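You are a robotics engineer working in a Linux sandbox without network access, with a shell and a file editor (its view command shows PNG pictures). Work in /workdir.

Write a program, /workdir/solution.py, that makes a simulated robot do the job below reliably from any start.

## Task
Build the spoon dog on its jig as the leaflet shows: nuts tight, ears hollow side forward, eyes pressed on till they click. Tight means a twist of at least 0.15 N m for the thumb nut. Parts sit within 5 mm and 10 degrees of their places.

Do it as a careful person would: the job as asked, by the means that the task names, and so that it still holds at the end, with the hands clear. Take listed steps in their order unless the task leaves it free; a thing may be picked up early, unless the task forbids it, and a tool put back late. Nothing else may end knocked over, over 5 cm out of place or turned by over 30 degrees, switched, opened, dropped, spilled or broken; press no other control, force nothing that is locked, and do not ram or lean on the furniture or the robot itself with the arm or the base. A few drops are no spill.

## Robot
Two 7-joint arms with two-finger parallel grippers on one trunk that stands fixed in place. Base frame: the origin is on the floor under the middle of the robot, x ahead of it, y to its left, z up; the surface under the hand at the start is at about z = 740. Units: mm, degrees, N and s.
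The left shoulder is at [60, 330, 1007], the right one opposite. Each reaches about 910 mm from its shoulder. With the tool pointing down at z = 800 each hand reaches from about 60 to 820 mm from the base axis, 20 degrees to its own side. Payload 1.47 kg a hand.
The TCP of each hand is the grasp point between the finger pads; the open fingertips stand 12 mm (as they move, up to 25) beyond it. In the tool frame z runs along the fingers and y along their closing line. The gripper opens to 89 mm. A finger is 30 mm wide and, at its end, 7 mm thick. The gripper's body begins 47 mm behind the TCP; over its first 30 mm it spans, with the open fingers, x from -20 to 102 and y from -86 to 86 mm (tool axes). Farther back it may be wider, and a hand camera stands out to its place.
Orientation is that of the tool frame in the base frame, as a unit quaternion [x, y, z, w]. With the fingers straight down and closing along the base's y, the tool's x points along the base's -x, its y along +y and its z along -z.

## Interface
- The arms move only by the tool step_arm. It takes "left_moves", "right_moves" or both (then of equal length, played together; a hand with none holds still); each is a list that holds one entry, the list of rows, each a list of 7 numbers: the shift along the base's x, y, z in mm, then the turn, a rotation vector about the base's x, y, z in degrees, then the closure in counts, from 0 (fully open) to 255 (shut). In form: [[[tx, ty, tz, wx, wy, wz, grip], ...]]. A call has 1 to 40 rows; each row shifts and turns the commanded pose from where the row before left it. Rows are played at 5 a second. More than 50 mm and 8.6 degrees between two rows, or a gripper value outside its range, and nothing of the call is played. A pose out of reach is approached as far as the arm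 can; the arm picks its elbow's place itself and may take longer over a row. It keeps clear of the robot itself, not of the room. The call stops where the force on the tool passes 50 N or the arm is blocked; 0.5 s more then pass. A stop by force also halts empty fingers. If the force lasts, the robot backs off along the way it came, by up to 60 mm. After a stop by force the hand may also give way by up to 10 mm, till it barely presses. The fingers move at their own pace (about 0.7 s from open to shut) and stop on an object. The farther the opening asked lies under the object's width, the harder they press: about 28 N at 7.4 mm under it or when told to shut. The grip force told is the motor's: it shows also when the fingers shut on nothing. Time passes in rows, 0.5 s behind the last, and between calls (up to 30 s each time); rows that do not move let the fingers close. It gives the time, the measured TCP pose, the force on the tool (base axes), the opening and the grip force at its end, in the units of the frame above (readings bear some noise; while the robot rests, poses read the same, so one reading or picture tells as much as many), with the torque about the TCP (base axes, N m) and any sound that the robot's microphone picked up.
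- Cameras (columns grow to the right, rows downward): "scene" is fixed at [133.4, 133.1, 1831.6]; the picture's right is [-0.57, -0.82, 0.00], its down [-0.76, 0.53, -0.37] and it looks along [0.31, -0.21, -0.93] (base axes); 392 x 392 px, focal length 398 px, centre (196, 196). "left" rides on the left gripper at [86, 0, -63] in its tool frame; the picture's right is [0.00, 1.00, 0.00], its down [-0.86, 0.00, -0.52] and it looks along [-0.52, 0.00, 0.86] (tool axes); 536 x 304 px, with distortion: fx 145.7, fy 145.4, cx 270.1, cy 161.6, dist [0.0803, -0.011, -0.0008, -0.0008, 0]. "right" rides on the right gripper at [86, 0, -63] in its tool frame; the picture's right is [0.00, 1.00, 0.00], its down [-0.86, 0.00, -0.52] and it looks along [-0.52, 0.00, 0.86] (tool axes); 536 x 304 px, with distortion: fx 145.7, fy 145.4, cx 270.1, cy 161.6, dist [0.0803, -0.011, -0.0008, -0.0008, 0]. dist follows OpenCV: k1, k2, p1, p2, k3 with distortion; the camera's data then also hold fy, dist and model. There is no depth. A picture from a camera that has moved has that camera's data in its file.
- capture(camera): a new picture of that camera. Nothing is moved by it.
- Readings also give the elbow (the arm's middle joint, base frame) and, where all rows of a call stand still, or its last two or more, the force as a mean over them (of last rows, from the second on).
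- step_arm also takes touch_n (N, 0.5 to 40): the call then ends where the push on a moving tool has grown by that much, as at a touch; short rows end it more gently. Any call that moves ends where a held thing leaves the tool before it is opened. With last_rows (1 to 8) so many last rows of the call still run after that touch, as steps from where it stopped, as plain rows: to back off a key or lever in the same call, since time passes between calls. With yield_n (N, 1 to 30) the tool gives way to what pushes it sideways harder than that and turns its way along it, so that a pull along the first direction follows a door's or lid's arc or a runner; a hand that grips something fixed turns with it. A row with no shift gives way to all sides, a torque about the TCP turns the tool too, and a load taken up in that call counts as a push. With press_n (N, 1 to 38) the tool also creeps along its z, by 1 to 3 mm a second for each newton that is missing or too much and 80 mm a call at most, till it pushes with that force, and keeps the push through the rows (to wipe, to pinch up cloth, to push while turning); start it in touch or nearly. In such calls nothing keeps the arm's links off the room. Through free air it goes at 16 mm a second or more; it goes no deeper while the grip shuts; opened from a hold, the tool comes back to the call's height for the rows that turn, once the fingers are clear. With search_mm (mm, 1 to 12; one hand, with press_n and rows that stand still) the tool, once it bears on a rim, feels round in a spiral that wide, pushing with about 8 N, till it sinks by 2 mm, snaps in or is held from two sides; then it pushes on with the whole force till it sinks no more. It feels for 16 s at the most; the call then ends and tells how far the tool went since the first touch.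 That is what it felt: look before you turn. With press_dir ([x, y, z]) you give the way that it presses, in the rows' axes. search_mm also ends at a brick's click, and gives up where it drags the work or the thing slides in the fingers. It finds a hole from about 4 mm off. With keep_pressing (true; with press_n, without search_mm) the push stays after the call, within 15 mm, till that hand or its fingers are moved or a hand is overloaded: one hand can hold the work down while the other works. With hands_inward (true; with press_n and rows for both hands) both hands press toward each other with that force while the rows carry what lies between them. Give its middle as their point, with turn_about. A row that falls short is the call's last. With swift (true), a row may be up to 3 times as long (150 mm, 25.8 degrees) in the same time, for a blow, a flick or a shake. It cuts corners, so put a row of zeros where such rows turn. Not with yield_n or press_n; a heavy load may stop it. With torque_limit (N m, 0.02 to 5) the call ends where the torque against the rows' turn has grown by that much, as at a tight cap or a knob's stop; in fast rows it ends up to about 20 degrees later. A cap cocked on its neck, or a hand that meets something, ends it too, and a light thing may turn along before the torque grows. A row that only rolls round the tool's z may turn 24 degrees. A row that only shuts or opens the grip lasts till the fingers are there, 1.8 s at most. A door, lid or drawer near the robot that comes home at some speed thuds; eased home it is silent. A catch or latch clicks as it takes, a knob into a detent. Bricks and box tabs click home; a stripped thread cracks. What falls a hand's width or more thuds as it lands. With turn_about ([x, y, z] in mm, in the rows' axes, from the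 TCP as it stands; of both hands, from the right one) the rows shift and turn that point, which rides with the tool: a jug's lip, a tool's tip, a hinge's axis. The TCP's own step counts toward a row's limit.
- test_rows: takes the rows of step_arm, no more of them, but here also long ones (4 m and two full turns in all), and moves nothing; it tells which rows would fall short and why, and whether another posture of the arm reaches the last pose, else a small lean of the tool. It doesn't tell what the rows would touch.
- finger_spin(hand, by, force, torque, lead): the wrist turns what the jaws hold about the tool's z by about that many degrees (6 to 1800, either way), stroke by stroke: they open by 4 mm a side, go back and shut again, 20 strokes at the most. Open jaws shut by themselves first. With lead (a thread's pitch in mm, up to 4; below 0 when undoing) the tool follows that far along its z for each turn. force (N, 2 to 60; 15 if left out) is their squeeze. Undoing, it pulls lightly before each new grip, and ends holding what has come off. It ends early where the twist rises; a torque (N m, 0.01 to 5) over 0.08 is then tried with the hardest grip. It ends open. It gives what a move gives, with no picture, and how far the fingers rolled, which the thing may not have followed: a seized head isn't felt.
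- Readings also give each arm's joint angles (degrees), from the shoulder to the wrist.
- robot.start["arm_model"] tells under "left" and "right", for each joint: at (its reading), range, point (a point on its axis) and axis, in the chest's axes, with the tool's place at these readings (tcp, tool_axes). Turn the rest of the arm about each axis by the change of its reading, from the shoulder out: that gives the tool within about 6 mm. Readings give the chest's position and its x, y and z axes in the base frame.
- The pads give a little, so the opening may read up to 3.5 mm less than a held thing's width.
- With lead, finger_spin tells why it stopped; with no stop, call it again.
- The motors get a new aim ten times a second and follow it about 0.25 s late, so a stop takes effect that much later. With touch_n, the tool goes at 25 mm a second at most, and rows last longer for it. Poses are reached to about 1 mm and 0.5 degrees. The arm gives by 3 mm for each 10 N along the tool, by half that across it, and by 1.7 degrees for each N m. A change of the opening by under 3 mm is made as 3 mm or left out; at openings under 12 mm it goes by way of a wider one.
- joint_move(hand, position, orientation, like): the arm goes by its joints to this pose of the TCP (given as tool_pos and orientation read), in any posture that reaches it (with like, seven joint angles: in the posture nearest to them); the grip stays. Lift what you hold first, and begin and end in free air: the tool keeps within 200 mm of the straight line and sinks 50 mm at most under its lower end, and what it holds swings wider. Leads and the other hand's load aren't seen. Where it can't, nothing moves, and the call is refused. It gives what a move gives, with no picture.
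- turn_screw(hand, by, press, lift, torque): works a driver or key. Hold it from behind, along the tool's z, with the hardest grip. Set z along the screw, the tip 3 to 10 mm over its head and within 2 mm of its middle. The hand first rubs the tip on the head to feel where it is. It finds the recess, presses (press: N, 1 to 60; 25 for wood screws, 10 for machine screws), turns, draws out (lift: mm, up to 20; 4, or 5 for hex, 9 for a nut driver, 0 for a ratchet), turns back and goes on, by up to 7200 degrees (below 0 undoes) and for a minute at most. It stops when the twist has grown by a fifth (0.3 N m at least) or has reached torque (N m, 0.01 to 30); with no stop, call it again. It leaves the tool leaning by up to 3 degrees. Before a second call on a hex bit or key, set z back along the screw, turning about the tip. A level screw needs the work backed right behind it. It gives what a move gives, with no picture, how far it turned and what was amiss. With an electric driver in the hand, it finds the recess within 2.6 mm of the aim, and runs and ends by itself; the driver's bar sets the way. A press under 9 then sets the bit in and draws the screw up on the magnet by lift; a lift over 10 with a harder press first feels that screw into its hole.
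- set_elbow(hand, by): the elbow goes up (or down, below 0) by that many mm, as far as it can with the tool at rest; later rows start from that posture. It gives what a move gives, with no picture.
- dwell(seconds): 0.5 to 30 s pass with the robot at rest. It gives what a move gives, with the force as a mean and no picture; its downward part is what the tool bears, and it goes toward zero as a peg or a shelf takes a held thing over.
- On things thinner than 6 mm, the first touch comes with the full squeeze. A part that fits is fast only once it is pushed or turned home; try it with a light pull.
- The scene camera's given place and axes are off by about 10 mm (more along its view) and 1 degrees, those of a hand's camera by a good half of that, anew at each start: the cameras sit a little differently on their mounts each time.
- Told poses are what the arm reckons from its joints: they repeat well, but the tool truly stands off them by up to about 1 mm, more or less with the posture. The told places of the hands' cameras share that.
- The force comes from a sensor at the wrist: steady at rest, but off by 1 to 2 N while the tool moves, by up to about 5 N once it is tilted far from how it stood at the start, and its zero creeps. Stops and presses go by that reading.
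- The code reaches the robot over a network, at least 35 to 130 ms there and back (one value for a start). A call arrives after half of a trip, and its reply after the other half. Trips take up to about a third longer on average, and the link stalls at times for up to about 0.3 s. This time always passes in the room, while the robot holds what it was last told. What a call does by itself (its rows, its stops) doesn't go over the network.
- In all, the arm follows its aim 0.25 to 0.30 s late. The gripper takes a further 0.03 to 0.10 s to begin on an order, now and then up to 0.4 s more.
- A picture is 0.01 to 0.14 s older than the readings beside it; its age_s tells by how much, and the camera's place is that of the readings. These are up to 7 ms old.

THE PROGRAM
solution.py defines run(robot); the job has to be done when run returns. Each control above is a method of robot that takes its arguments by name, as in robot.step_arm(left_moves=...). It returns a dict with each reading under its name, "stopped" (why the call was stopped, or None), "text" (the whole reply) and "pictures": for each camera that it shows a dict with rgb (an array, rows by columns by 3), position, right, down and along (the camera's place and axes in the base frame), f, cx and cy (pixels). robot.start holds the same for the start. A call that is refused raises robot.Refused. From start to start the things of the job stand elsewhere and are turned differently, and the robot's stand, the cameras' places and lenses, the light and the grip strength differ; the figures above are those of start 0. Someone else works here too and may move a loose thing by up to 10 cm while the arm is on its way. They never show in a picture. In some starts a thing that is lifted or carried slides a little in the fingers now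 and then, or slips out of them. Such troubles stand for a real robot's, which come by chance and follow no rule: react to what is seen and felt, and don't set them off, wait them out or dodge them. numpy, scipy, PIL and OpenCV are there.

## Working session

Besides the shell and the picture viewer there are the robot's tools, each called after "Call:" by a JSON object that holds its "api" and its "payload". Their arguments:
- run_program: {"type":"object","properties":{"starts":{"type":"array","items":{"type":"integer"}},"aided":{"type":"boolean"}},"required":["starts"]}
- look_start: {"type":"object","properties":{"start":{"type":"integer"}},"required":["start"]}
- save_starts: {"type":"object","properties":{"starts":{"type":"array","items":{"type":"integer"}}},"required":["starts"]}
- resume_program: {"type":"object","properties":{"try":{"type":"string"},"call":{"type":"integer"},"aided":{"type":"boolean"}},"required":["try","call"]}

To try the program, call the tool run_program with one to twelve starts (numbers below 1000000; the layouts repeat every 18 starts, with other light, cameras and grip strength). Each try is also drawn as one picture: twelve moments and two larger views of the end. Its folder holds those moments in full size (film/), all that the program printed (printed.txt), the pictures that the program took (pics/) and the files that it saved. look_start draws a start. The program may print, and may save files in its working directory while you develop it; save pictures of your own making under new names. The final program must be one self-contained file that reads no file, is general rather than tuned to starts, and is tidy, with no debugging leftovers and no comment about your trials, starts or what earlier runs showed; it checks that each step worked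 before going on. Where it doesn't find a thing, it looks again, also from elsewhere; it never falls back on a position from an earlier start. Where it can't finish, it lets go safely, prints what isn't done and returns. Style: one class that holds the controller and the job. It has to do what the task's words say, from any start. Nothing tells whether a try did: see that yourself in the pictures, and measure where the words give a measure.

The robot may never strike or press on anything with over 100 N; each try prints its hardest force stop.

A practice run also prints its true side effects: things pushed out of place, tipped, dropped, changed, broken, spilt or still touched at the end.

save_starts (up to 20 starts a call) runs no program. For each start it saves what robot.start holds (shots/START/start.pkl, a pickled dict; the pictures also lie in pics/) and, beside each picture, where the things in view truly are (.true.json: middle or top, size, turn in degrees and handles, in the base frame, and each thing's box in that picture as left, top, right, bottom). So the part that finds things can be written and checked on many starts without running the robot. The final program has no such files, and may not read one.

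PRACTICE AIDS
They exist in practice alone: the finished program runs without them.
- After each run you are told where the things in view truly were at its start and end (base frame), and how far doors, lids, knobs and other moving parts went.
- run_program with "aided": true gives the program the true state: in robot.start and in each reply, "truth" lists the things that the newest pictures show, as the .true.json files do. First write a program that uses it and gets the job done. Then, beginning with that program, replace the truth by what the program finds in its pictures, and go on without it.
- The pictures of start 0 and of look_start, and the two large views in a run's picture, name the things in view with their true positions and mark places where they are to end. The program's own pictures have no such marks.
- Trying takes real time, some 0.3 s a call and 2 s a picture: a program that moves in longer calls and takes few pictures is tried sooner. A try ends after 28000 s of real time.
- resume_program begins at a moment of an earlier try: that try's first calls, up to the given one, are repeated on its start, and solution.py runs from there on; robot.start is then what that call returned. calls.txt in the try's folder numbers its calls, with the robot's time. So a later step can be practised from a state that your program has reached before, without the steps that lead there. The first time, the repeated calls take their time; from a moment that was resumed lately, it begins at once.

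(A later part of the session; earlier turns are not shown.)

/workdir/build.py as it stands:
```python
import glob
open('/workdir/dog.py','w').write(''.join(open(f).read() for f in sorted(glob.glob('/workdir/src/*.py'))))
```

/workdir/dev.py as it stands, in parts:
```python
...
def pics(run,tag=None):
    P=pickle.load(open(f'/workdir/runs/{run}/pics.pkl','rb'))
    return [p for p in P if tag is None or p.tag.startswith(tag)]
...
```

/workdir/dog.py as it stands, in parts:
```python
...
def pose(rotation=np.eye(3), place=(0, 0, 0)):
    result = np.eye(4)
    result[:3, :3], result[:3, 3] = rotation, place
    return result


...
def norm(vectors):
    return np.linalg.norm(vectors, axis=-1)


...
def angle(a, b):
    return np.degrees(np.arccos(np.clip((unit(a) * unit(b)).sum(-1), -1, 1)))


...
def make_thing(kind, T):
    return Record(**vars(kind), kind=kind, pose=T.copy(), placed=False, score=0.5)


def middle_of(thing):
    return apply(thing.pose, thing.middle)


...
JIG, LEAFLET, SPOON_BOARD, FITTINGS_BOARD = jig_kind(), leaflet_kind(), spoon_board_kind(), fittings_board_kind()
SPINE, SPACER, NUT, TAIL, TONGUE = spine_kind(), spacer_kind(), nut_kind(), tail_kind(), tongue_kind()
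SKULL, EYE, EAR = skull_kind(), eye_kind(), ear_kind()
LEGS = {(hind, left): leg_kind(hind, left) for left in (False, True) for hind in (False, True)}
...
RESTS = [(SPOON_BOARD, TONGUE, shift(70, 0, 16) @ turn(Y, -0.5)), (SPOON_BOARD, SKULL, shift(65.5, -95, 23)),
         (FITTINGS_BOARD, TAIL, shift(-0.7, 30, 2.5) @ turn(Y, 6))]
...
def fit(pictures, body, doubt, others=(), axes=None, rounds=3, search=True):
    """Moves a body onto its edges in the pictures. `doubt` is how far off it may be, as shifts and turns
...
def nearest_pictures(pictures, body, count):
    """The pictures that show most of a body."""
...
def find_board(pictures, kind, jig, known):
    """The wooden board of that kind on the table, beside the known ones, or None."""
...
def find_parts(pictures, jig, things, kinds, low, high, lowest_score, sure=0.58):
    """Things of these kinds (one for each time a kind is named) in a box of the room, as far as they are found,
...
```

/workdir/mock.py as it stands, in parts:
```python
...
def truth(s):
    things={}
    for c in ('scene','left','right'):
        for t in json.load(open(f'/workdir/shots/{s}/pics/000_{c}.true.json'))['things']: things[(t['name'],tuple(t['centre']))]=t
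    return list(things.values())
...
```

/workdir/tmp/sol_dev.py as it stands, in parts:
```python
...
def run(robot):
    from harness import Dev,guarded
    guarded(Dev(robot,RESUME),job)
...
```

```bash
cd /workdir && cat harness.py solution.py rs lg ck.py; cat tmp/dd.py tmp/r4.py; grep -n "^def " src/b_mesh.py src/c_hand.py src/e_fit.py
```

```text
import sys,pickle,time,traceback,os
sys.path.insert(0,'/workdir')
from dog import *
np.set_printoptions(precision=1,suppress=True,linewidth=200)
KINDS={k.name:k for k in (JIG,LEAFLET,SPOON_BOARD,FITTINGS_BOARD,SPINE,*LEGS.values(),NUT,EYE,SPACER,TAIL,TONGUE,SKULL,EAR)}
def fmt(x):
    if isinstance(x,(float,np.floating)): return '%.2f'%x
    if isinstance(x,np.ndarray): return '['+' '.join('%.1f'%v if abs(v)<100 else '%.0f'%v for v in x.ravel())+']'
    if isinstance(x,(list,tuple)): return '('+' '.join(fmt(v) for v in x)+')'
    return str(x)
class Dev(SpoonDog):
    def __init__(s,robot,resume=None):
        s.log=open('log.txt','w',buffering=1); s.pics=[]; s.tag=''; s.n=0; s.np=0; s.start=robot.start
        if resume:
            c=pickle.load(open(resume,'rb')); now=dict(robot.start); robot.start={**c['start'],**now}; s.start=robot.start
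        super().__init__(robot)
        if resume:
            s.n=c['n']; s.mounts.update(c['mounts']); s.grip=c['grip']; s.unexplored=0.0; s.readings={**c['readings'],**now}
            for name,extra in c['things']:
                t=make_thing(KINDS[name],np.eye(4)); vars(t).update(extra); s.things.append(t)
            s.jig=s.things[0]
            for h,i in c['held'].items(): s.held[h]=None if i is None else s.things[i]
            for st,i in zip(s.steps,c['done']): st.thing=None if i is None else s.things[i]
    def checkpoint(s):
        ix=lambda t:s.things.index(t) if t in s.things else None
        pickle.dump(dict(n=s.n,start={k:v for k,v in s.start.items() if k in('arm_model','chest position')},mounts=s.mounts,grip=s.grip,
          readings={k:v for k,v in s.readings.items() if k not in('pictures',)},
          things=[(t.name,{k:v for k,v in vars(t).items() if k not in vars(t.kind) and k!='kind'}) for t in s.things],
          held={h:ix(t) for h,t in s.held.items()},done=[ix(st.thing) for st in s.steps]),open(f'c{s.n}.pkl','wb'))
    def note(s,*w):
        print('[%d t%.0f c%.0f p%d]'%(s.n,s.readings['clock'],time.process_time(),s.np),*[fmt(x) for x in w],file=s.log)
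    def call(s,control,**a):
        s.n+=1
        r=super().call(control,**a)
        s.truth=r.get('truth')
        if r.get('stopped') and 'touch_n' not in a: s.note('stopped',control,r['stopped'])
        if 'left_tool_pos' in r or 'right_tool_pos' in r:
            with open('calls.log','a') as f: print(s.n,control,{k:v for k,v in a.items() if not k.endswith('_moves')},repr(r.get('text'))[:1500],file=f)
        return r
    def picture(s,hand):
        p=super().picture(hand); q=Record(**vars(p)); q.n=s.n; q.truth=s.truth; q.tag=s.tag; q.world=[(t.name,t.pose.copy()) for t in s.things]; q.load=q.load.astype(np.float16)
        q.held={h:(t.name,t.in_hand.copy()) for h,t in s.held.items() if t}
        os.makedirs('p',exist_ok=True); pickle.dump(q,open(f'p/{s.np}.pkl','wb')); s.np+=1; return p
    def do(s,step):
        s.checkpoint(); s.note('=====',step.name); s.tag=step.name
        return super().do(step)
    def plan(s,things,step):
        s.checkpoint()
        return super().plan(things,step)
    def mount(s,step,way):
        s.checkpoint(); s.note('--- mount')
        return super().mount(step,way)
def guarded(d,f):
    try: f(d)
    except Exception: print(traceback.format_exc()[-160:]); d.note(traceback.format_exc())
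    d.note('END')
import sys
sys.path.insert(0,'/workdir')
RESUME='/workdir/runs/015_start3/c464.pkl'
def run(robot):
    from harness import Dev,guarded
    guarded(Dev(robot,RESUME),job)
def job(d):
    if not RESUME: d.prepare()
    for step in d.steps:
        if not step.thing: d.do(step)
#!/bin/bash
# rs RUN CALL : build and point solution.py at that checkpoint (no args: from the start)
cd /workdir; python3 build.py
if [ -z "$1" ]; then sed -i "s|^RESUME=.*|RESUME=None|" solution.py; else ls runs/$1/c$2.pkl && sed -i "s|^RESUME=.*|RESUME='/workdir/runs/$1/c$2.pkl'|" solution.py; fi
#!/bin/bash
# lg run from_call [n]
grep "^\[" runs/$1/log.txt | awk -v a=${2:-0} '{n=substr($1,2)+0; if(n>=a)print}' | sed 's/ t[0-9]* c[0-9]*//' | cut -c1-${W:-170} | grep -v "${X:-over \|--- mount\|====}" | head -${3:-60}
from harness import *
import os
def load(path):
    path=os.path.abspath(path); os.chdir('/workdir/tmp')
    d=Dev(Record(start={}),path); os.chdir('/workdir'); d.checkpoint=lambda:None
    d.step=next((s for s in d.steps if not s.thing),None)
    return d
def wstr(w): return '%s %s c%.1f w%.1f tip%s z%s y%s'%(w.hand[0],w.then,w.cost,w.width,fmt(apply(w.tool,finger_tip(w.width)*Z)),fmt(w.tool[:3,2]),fmt(w.tool[:3,1]))
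from ck import *
import dev
def cases():
    for s in (16,3,7):
        for i,D in enumerate(pickle.load(open(f'/workdir/runs/020_start{s}/drops.pkl','rb'))): yield s,i,D
def get(s,D):
    d=load(f'/workdir/runs/020_start{s}/c{D["n"]}.pkl'); a,b,c=D['pics']
    P=[pickle.load(open(f'/workdir/runs/020_start{s}/p/{i}.pkl','rb')) for i in range(a,c)]
    for p in P: p.load=p.load.astype(float)
    return d,P[:b-a],P[b-a:]
def judge(t,tr):
    if t is None: return 'NONE'
    e=norm(middle_of(t)-tr['centre']); tilt=angle(t.pose[:3,2],Z); dt=abs(tilt-tr['tilt'])
    if t.kind is SPACER: dt=min(dt,abs(180-dt))
    return '%s s%.2f e%.0f t%.0f'%('ok ' if e<3.2 and dt<6 else 'BAD',t.score,e,dt)
if __name__=='__main__':
    ims=[]
    for s,i,D in cases():
        if (s,i) in eval(sys.argv[1]):
            d,far,near=get(s,D); ims+=[dev.show(p,[],np.array(D['truth']['centre']),70,px=200,label=f'{s}/{i} {D["kind"]}') for p in (nearest_pictures(far,Record(pose=shift(D['truth']['centre']),middle=np.zeros(3),radius=20,points=np.zeros((1,3))),1)+near)[:3]]
    dev.save('tmp/v.png',dev.grid(ims,6))
from dd import *
sel=eval(sys.argv[1]) if len(sys.argv)>1 else None
for s,i,D in cases():
    if sel and (s,i) not in sel: continue
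    d,far,near=get(s,D); kind=KINDS[D['kind']]; c=np.array(D['truth']['centre'],float); t0=time.time(); half=200
    lo=np.array([c[0]-half,c[1]-half,TABLE-2]); hi=np.array([c[0]+half,c[1]+half,TABLE+(35 if kind is EYE else 116)])
    f,db=find_parts(far,d.jig,d.things,[kind],lo,hi,.4); f=(f+db+[None])[0]
    g=reconsidered(far+near,d.jig,f or make_thing(kind,shift(c)),d.things)
    print(s,i,kind.name,'|',judge(f,D['truth']),'|',judge(g,D['truth']),'| %.0fs'%(time.time()-t0),flush=True)
src/b_mesh.py:5:def loft(rings, closed=False):
src/b_mesh.py:26:def circle(count):
src/b_mesh.py:31:def lathe(profile, x=0.0, y=0.0, closed=False):
src/b_mesh.py:38:def block(profile, x=0.0, y=0.0, closed=False):
src/b_mesh.py:44:def box(x, y, z):
src/b_mesh.py:48:def tube(outer, inner, z, x=0.0, y=0.0):
src/b_mesh.py:52:def socket(outer, inner, z, x=0.0, y=0.0):
src/b_mesh.py:56:def strip(stations, thickness):
src/b_mesh.py:65:def bowl(length, width, depth, wall=1.0):
src/b_mesh.py:76:def paint(points):
src/b_mesh.py:83:def moved(T, mesh):
src/b_mesh.py:89:def join(*meshes):
src/b_mesh.py:94:def scatter(mesh, spacing):
src/c_hand.py:9:def finger_tip(gap):
src/c_hand.py:14:def counts(gap):
src/c_hand.py:18:def finger_mesh(gap):
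src/c_hand.py:26:def finger_screen(gap, pads=True):
src/c_hand.py:36:def hand_boxes(gap):
src/c_hand.py:51:def hand_distance(points, gap):
src/c_hand.py:65:def hand_clearance(tools, gap, points, most=25.0):
src/c_hand.py:84:def hand_points(gap):
src/c_hand.py:103:def make_arm(model, chest):
src/c_hand.py:112:def forward(arm, joints):
src/c_hand.py:127:def inverse(arm, tools, seed=None, steps=24):
src/c_hand.py:159:def link_balls(arm, joints):
src/c_hand.py:166:def rows_along(tools, grip, stride, swing=8.0):
src/e_fit.py:10:def make_picture(shot, hand, gap, mounts):
src/e_fit.py:22:def camera(picture):
src/e_fit.py:26:def pixels(picture, points):
src/e_fit.py:43:def project(picture, points):
src/e_fit.py:47:def in_frame(picture, spots, border=0):
src/e_fit.py:53:def rays(picture, spots):
src/e_fit.py:61:def sample(image, spots, how=cv2.INTER_LINEAR):
src/e_fit.py:66:def hidden(points, faces):
src/e_fit.py:90:def outline(picture, mesh, T, spacing=2.0):
src/e_fit.py:110:def some(record, keep):
src/e_fit.py:114:def edge_marks(picture, marks, reach):
src/e_fit.py:141:def observe(picture, body, faces, reach, spacing=2.0):
src/e_fit.py:148:def screens(picture, bodies, pads=True):
src/e_fit.py:156:def leverage(marks, frame):
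src/e_fit.py:162:def agreement(marks, moves=0.0, width=0.8):
src/e_fit.py:168:def best_guess(found, jacobian, doubt):
src/e_fit.py:188:def settle(found, jacobian, doubt, drift, step, widths):
src/e_fit.py:200:def pooled(groups):
src/e_fit.py:206:def fit(pictures, body, doubt, others=(), axes=None, rounds=3, search=True):
src/e_fit.py:234:def climb(merit, doubt, count=1500, rounds=6):
src/e_fit.py:245:def mount_by_fingers(pictures):
src/e_fit.py:265:def calibrate(pictures, jig, jig_doubt):
```

```bash
cd /workdir && export OPENBLAS_NUM_THREADS=1 OMP_NUM_THREADS=1; cp -r src bak/src_ctx6a; python3 build.py; cat tmp/det.py; cat mock.py | head -90
```

```text
from dev import *
import dog
from mock import truth
NM={'spine':'spoon spine','nut':'thumb nut','eye':'bead eye'}
def detect(run,verbose=False):
    s=int(run.split('start')[1])%18
    P=pics(run)[:26]; S=P[6:]; t0=time.time()
    jig=make_thing(JIG,P[-1].world[0][1]); th=[jig,make_thing(LEAFLET,P[-1].world[1][1])]; bs=[]
    for k in (SPOON_BOARD,FITTINGS_BOARD): bs.append(find_board(P[14:],k,jig,bs))
    th+=bs; o=''
    for bk,k,T in RESTS:
        b=[b for b in bs if b.kind is bk][0]; p=make_thing(k,b.pose@T); sc=fit(nearest_pictures(S,p,4),p,np.array([1,1,.5,1,1,1.]),th); th.append(p); o+=' %.2f'%sc
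    J=jig.pose[:3,3]; lo=[J[0]-265,J[1]-495,738]; hi=[J[0]+335,J[1]+470,856]
    o=f's{s} '
    for kinds,top in (([SPINE,*LEGS.values(),NUT,NUT,NUT],856),([EYE,EYE],775)):
        f=find_parts(S,jig,th,kinds,lo,hi[:2]+[top]); th+=f
        for t in sorted(find_parts.rated,key=lambda r:-r.score):
            tr=[x for x in truth(s) if x['name']==NM.get(t.name,t.name)]; m=middle_of(t)
            e=min([norm(m-x['centre']) for x in tr]+[999])
            if t.taken or verbose or (e>15 and t.score>.28 and 'leg' not in t.name): o+=f"  {'' if t.taken else '(('}{t.name.replace('right ','r').replace('left ','l')[:5]} {t.score:.2f} e{e:.0f}"+(f" t{angle(t.pose[:3,2],Z):.0f}" if angle(t.pose[:3,2],Z)>8 else '')+(f" @{m.round()}" if e>6 else '')
        if len(f)<len(kinds): o+=' MISSING'
    print(o,'%.0fs'%(time.time()-t0)); return P,th
if __name__=='__main__':
    for r in sys.argv[1:]:
        P,th=detect(r); pickle.dump([(t.name,t.pose) for t in th],open(f'/workdir/tmp/w_{r}.pkl','wb'))
"""Kinematic stand-in for the robot, to catch program errors offline."""
import sys,pickle,json
sys.path.insert(0,'/workdir')
from dog import *
import dog
def truth(s):
    things={}
    for c in ('scene','left','right'):
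        for t in json.load(open(f'/workdir/shots/{s}/pics/000_{c}.true.json'))['things']: things[(t['name'],tuple(t['centre']))]=t
    return list(things.values())
class Mock:
    class Refused(Exception): pass
    def __init__(s,n,world=None):
        s.start=pickle.load(open(f'/workdir/shots/{n}/start.pkl','rb')); s.start['truth']=truth(n); s.st=dict(s.start)
        s.arm={h:make_arm(s.start['arm_model'][h],s.start['chest position']) for h in HANDS}
        s.q={h:np.array(s.start[h+'_joint angles']) for h in HANDS}; s.T={h:forward(s.arm[h],s.q[h][None])[0][0] for h in HANDS}
        s.gap={h:OPEN for h in HANDS}; s.clock=0; rng=np.random.default_rng(n)
        s.mounts={h:MOUNT@twist(rng.normal(size=6)*[4,4,6,.008,.008,.008]) for h in HANDS}
        tg=[t for t in s.start['truth'] if t['name']=='spoon tongue'][0]['centre']
        J=shift(tg[0]+72,tg[1]-292,752)@turn(Z,-90)
        s.world=[make_thing(JIG,J),make_thing(LEAFLET,shift(J[0,3]+120,J[1,3]-13,740))]
        from harness import KINDS
        s.world=[make_thing(KINDS[k],T) for k,T in pickle.load(open(f'/workdir/tmp/w_{n}.pkl','rb'))]
        s.world[0].pose=shift(*s.world[0].pose[:2,3],752)@turn(Z,-90)
        for t in s.world:
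            t.by={}
            if t.kind in (NUT,EYE,*LEGS.values()): set_down(t,s.world)
        s.steps=leaflet_steps(); s.rng=rng; s.said=set(); s.force={h:[0,0,0] for h in HANDS}
        s.cache={}; s.start.update(s.read())
    def read(s,stopped=None):
        r=dict(clock=s.clock,stopped=stopped,text='')
        for h in HANDS:
            r.update({h+'_tool_pos':s.T[h][:3,3].tolist(),h+'_orientation':Rotation.from_matrix(s.T[h][:3,:3]).as_quat().tolist(),h+'_joint angles':s.q[h].tolist(),h+'_finger_gap':s.gap[h],h+'_ft_force':[0,0,0],h+'_ft_torque':[0,0,0],h+'_gripper_force':0})
        return r
    def test_rows(s,**k): return {}
    def say(s,*w):
        if w[:3] not in s.said: s.said.add(w[:3]); print('MOCK t%.0f'%s.clock,*w,file=open('log.txt','a') if 0 else sys.stdout)
    def seat(s,t):
        best=None
        for st in s.steps:
            sup=[x for x in s.world if x.kind is st.support][0]
            if st.kind is t.kind and (st.support is JIG or sup.placed):
                G=sup.pose@st.seat; ref=np.array([[0,0,0.],[100,0,0]]) if t.kind is SPINE else np.array([[0,0,100.]]) if 'leg' in t.name else np.zeros((1,3))
                P=min((apply(t.pose@L,ref)-apply(G,ref) for L in t.likes[::24]),key=lambda d:abs(d[0,2])); e=norm(P[:,:2]).max()
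                if e<6 and P[0,2]<st.entry+1 and P[0,2]>-8: best=(st,G,e,P[0,2])
        return best
    def row(s,h,r,k):
        for t in s.world:
            if h in t.by and len(t.by)==1:
                t.pose=s.T[h]@t.by[h]; z=s.seat(t); deep=0
                if z: deep=(z[0].entry if z[2]>1.3 else z[0].entry-2 if z[0].finish!='rest' and not k.get('press_n') else 0)-z[3]
                elif 'touch_n' in k: P=apply(t.pose,t.points); deep=(floor_under(P,s.world)-P[:,2]).max()
                if deep>0:
                    s.T[h][2,3]+=deep; t.pose=s.T[h]@t.by[h]
                    if z: s.say('contact',z[0].name,round(z[2],1))
                    if 'touch_n' in k: return 'touch'
        for t in s.world:
            if h not in t.by and norm(middle_of(t)-s.T[h][:3,3])<400:
                d=hand_clearance(s.T[h][None],s.gap[h],apply(t.pose,t.points),2.)[0]
                if d<-1.2: s.say('COLLISION',h,t.name,round(d,1))
    def fingers(s,h,gap):
        held=[t for t in s.world if h in t.by]
        if held and gap<s.gap[h]+.5: return
        if held:
            t=held[0]; del t.by[h]; z=s.seat(t)
            if not t.by:
                if z and z[3]<z[0].entry-1: t.pose=z[1].copy(); t.placed=True; s.say('placed',z[0].name)
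                else: p=t.pose[2,3]; set_down(t,s.world); s.say('released',t.name,round(p-t.pose[2,3],1))
        elif gap<s.gap[h]-.5:
            tip=finger_tip(20)
            for t in [t for t in s.world if not t.slab]:
                P=apply(inv(s.T[h])@t.pose,t.points); P=P[(abs(P[:,0])<15)&(P[:,2]<tip)&(P[:,2]>tip-42)&(abs(P[:,1])<s.gap[h]/2)]
                if len(P) and np.ptp(P[:,1])>gap:
                    if not t.placed and not t.by: t.pose=s.T[h]@shift(0,-(P[:,1].max()+P[:,1].min())/2,0)@inv(s.T[h])@t.pose
                    t.by[h]=inv(s.T[h])@t.pose; s.gap[h]=max(np.ptp(P[:,1])-.5,.5); return
        s.gap[h]=gap
    def dwell(s,seconds): s.clock+=seconds; return s.read()
    def finger_spin(s,hand,**k):
        t=[t for t in s.world if hand in t.by][0]; z=s.seat(t); s.T[hand][2,3]-=z[3]; t.pose=s.T[hand]@t.by[hand]; s.fingers(hand,s.gap[hand]+8); return {**s.read('torque asked for'),'fingers rolled':2000}
    def step_arm(s,**k):
        stop=None
        for h in HANDS:
            if h+'_moves' not in k: continue
            rows=k[h+'_moves'][0]; assert 1<=len(rows)<=40; json.dumps(k)
            for r in rows:
                assert norm(r[:3])<=50 and norm(r[3:6])<=8.6 and 0<=r[6]<=255,r
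            for r in rows:
                T=s.T[h].copy(); T[:3,3]+=r[:3]; T[2,3]-=bool(k.get('press_n')); T[:3,:3]=Rotation.from_rotvec(r[3:6],degrees=True).as_matrix()@T[:3,:3]
                s.clock+=.2; s.T[h]=T; s.fingers(h,OPEN*(1-r[6]/255)); stop=s.row(h,r,k)
                if stop: break
```

```bash
cd /workdir && export OPENBLAS_NUM_THREADS=1 OMP_NUM_THREADS=1; cat > tmp/det.py <<'E'
from dev import *
import dog
from mock import truth
NM={'spine':'spoon spine','nut':'thumb nut','eye':'bead eye'}
def detect(run):
    s=int(run.split('start')[1])%18
    P=pics(run)[:26]; S=P[6:]; t0=time.time()
    jig=make_thing(JIG,P[-1].world[0][1]); th=[jig,make_thing(LEAFLET,P[-1].world[1][1])]; bs=[]
    for k in (SPOON_BOARD,FITTINGS_BOARD): bs.append(find_board(P[14:],k,jig,bs))
    th+=bs
    for bk,k,T in RESTS:
        b=[b for b in bs if b.kind is bk][0]; p=make_thing(k,b.pose@T); sc=fit(nearest_pictures(S,p,4),p,np.array([1,1,.5,1,1,1.]),th); th.append(p)
    J=jig.pose[:3,3]; lo=[J[0]-265,J[1]-495,738]; hi=[J[0]+335,J[1]+470,856]
    o=f's{s} '
    for kinds,top in (([SPINE,*LEGS.values(),NUT,NUT,NUT],856),([EYE,EYE],775)):
        f,db=find_parts(S,jig,th,kinds,lo,hi[:2]+[top],.4); th+=f
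        for t in f:
            tr=[x for x in truth(s) if x['name']==NM.get(t.name,t.name)]; m=middle_of(t)
            e,tl=min([(norm(m-x['centre']),x.get('tilt',0)) for x in tr]+[(999,0)])
            dt=abs(angle(t.pose[:3,2],Z)-tl)
            if e>3 or dt>5 or t.score<.5: o+=f"  {t.name.replace('right ','r').replace('left ','l')[:5]} {t.score:.2f} e{e:.0f} dt{dt:.0f}"
        if len(f)<len(kinds): o+=' MISSING'
    print(o,'%.0fs'%(time.time()-t0),flush=True); return P,th
if __name__=='__main__':
    for r in sys.argv[1:]: detect(r)
E
(./py tmp/det.py 012_start{0,1,2,3,4} > tmp/o1.txt 2>&1 &) ; ./py tmp/det.py 012_start{5,6,7,9} > tmp/o2.txt 2>&1; sleep 60; cat tmp/o1.txt tmp/o2.txt
```

```text
Traceback (most recent call last):
  File "/workdir/tmp/det.py", line 25, in <module>
    for r in sys.argv[1:]: detect(r)
                           ~~~~~~^^^
  File "/workdir/tmp/det.py", line 9, in detect
    for k in (SPOON_BOARD,FITTINGS_BOARD): bs.append(find_board(P[14:],k,jig,bs))
                                                     ~~~~~~~~~~^^^^^^^^^^^^^^^^^
  File "/workdir/dog.py", line 997, in find_board
    board.score = fit(nearest_pictures(pictures, board, 5), board, np.array([3, 3, 0.03, 0.01, 0.01, 1.5]))
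                  ~~~^^^^^^^^^^^^^^^^^^^^^^^^^^^^^^^^^^^^^^^^^^^^^^^^^^^^^^^^^^^^^^^^^^^^^^^^^^^^^^^^^^^^^^
  File "/workdir/dog.py", line 784, in fit
    groups = [(picture, observe(picture, body, screens(picture, [body, *others]), reach)) for picture in pictures]
                                               ~~~~~~~^^^^^^^^^^^^^^^^^^^^^^^^^^
  File "/workdir/dog.py", line 717, in screens
    riding = np.concatenate([finger_screen(picture.gap, pads), picture.load])
                                                               ^^^^^^^^^^^^
AttributeError: 'types.SimpleNamespace' object has no attribute 'load'
Traceback (most recent call last):
  File "/workdir/tmp/det.py", line 25, in <module>
    for r in sys.argv[1:]: detect(r)
                           ~~~~~~^^^
  File "/workdir/tmp/det.py", line 9, in detect
    for k in (SPOON_BOARD,FITTINGS_BOARD): bs.append(find_board(P[14:],k,jig,bs))
                                                     ~~~~~~~~~~^^^^^^^^^^^^^^^^^
  File "/workdir/dog.py", line 997, in find_board
    board.score = fit(nearest_pictures(pictures, board, 5), board, np.array([3, 3, 0.03, 0.01, 0.01, 1.5]))
                  ~~~^^^^^^^^^^^^^^^^^^^^^^^^^^^^^^^^^^^^^^^^^^^^^^^^^^^^^^^^^^^^^^^^^^^^^^^^^^^^^^^^^^^^^^
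  File "/workdir/dog.py", line 784, in fit
    groups = [(picture, observe(picture, body, screens(picture, [body, *others]), reach)) for picture in pictures]
                                               ~~~~~~~^^^^^^^^^^^^^^^^^^^^^^^^^^
  File "/workdir/dog.py", line 717, in screens
    riding = np.concatenate([finger_screen(picture.gap, pads), picture.load])
                                                               ^^^^^^^^^^^^
AttributeError: 'types.SimpleNamespace' object has no attribute 'load'
```

```bash
cd /workdir && export OPENBLAS_NUM_THREADS=1 OMP_NUM_THREADS=1; sed -i 's|    P=pics(run)\[:26\]; S=P\[6:\]; t0=time.time()|    P=[Record(**{**vars(p),"load":np.zeros((0,3,3))}) for p in pics(run)[:26]]; S=P[6:]; t0=time.time()|' tmp/det.py
(./py tmp/det.py 012_start{0,1,2,3,4} > tmp/o1.txt 2>&1 &) ; ./py tmp/det.py 012_start{5,6,7,9} > tmp/o2.txt 2>&1; sleep 45; cat tmp/o1.txt tmp/o2.txt; sed -n 1,100p src/c_hand.py
```

```text
s0   eye 0.67 e208 dt0 24s
s1   eye 0.76 e247 dt0 20s
s2   eye 0.74 e297 dt0 19s
s3   eye 0.80 e148 dt0 19s
s4   nut 0.46 e2 dt1  eye 0.72 e225 dt0 26s
s5   eye 0.73 e66 dt0 24s
s6   eye 0.79 e999 dt0  eye 0.76 e999 dt0 24s
s7   eye 0.68 e410 dt0 MISSING 29s
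s9   eye 0.53 e260 dt0 22s


# ---------------------------------------------------------------- the hand

OPEN = 88.9
BOTH_FINGERS = (np.eye(4), turn(Z, 180))


def finger_tip(gap):
    """How far the fingertips stand beyond the TCP."""
    return np.sqrt(56.3 ** 2 - ((gap - 17) / 2) ** 2) - 31.6


def counts(gap):
    return float(np.clip(255 * (1 - gap / OPEN), 0, 255))


def finger_mesh(gap):
    tip, inner = finger_tip(gap) - 0.3, gap / 2
    pad = block([(29.4, 7.2, tip - 40), (29.4, 7.2, tip - 1.5), (26.4, 7.2, tip)], 0, inner + 3.6)
    finger = join(pad, box((-7.6, 7.6), (inner + 1, inner + 13.6), (tip - 42, tip - 10)))
    return join(*(moved(side, finger) for side in BOTH_FINGERS))


@functools.lru_cache(maxsize=None)
def finger_screen(gap, pads=True):
    """The triangles with which a hand hides things from its camera."""
    tip, inner = finger_tip(gap), gap / 2
    finger = box((-16, 16), (inner - 2, inner + 24), (tip - 56, tip - 34))
    if pads:
        finger = join(finger, box((-15.7, 15.7), (inner - 0.5, inner + 8), (tip - 42, tip + 0.7)),
                      box((-8.6, 8.6), (inner + 1, inner + 14.6), (tip - 42, tip - 9)))
    return join(*(moved(side, finger) for side in BOTH_FINGERS)).faces


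def hand_boxes(gap):
    """The low and high corners of boxes that hold the half of the hand at y > 0, with room to spare
    round all but the finger."""
    tip, inner = finger_tip(gap), gap / 2
    boxes = np.array([[-15, inner, tip - 42, 15, inner + 7.3, tip],
                      [-8, inner, tip - 42, 8, inner + 13.7, tip - 10],
                      [-18, -1, tip - 58, 18, inner + 25, tip - 39],
                      [-22, -1, -105, 22, min(inner + 54, 92), tip - 50],
                      [-40, -1, -155, 40, 56, -43],
                      [30, -1, -122, 110, 21, -53],
                      [-57, -1, -127, 0, 30, -70],
                      [-52, -1, -265, 52, 52, -150]], np.float32)
    return boxes[:, :3], boxes[:, 3:]


def hand_distance(points, gap):
    """How far points in the tool's axes are from the hand; below zero inside it."""
    low, high = hand_boxes(gap)
    points = np.array(points, np.float32)
    points[:, 1] = np.abs(points[:, 1])
    nearest = np.full(len(points), np.inf, np.float32)
    for a, b in zip(low, high):
        out = np.maximum(a - points, points - b)
        over = np.maximum(out, 0)
        depth = np.maximum(np.maximum(out[:, 0], out[:, 1]), out[:, 2])
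        nearest = np.minimum(nearest, np.sqrt(np.einsum("ij,ij->i", over, over)) + np.minimum(depth, 0))
    return nearest


def hand_clearance(tools, gap, points, most=25.0):
    """For each tool pose, how near the hand comes to any of the points."""
    clear = np.full(len(tools), most)
    if not len(points) or not len(tools):
        return clear
    low, high = hand_boxes(gap)
    low, high = low.min(0) - most, high.max(0) + most
    low[1] = -high[1]
    points = points.astype(np.float32)
    for group in np.array_split(np.arange(len(tools)), len(tools) * len(points) // 400000 + 1):
        local = apply(inv(tools[group]).astype(np.float32), points)
        inside = np.ones(local.shape[:2], bool)
        for axis in range(3):
            inside &= (local[..., axis] > low[axis]) & (local[..., axis] < high[axis])
        np.minimum.at(clear, group[np.nonzero(inside)[0]], hand_distance(local[inside], gap))
    return clear


@functools.lru_cache(maxsize=None)
def hand_points(gap):
    """Points along the edges of the hand's boxes."""
    points = []
    for number, (low, high) in enumerate(zip(*hand_boxes(gap))):
        steps = np.ceil((high - low) / (6 if number < 2 else 16)).astype(int)
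        nodes = np.array(list(itertools.product(*(range(count + 1) for count in steps))))
        points.append(low + (high - low) * nodes[(nodes % steps == 0).sum(1) > 1] / steps)
    points = np.concatenate(points)
    return np.concatenate([points, points * [1, -1, 1]])


# ---------------------------------------------------------------- the arm

REST_POSTURE = np.array([-25.0, -30, 0, 125, 0, 85, 0])
TRUNK = np.array([[70.0, y, z] for y in range(-150, 151, 30) for z in range(700, 1100, 30)])
LINK_BALLS = [(1, 3, 0.0, 85), (1, 3, 0.35, 80), (1, 3, 0.7, 85), (3, 5, 0.0, 100), (3, 5, 0.25, 85),
              (3, 5, 0.5, 85), (3, 5, 0.75, 90), (3, 5, 1.0, 90), (5, 6, 0.7, 70), (5, 6, 1.0, 55)]
```

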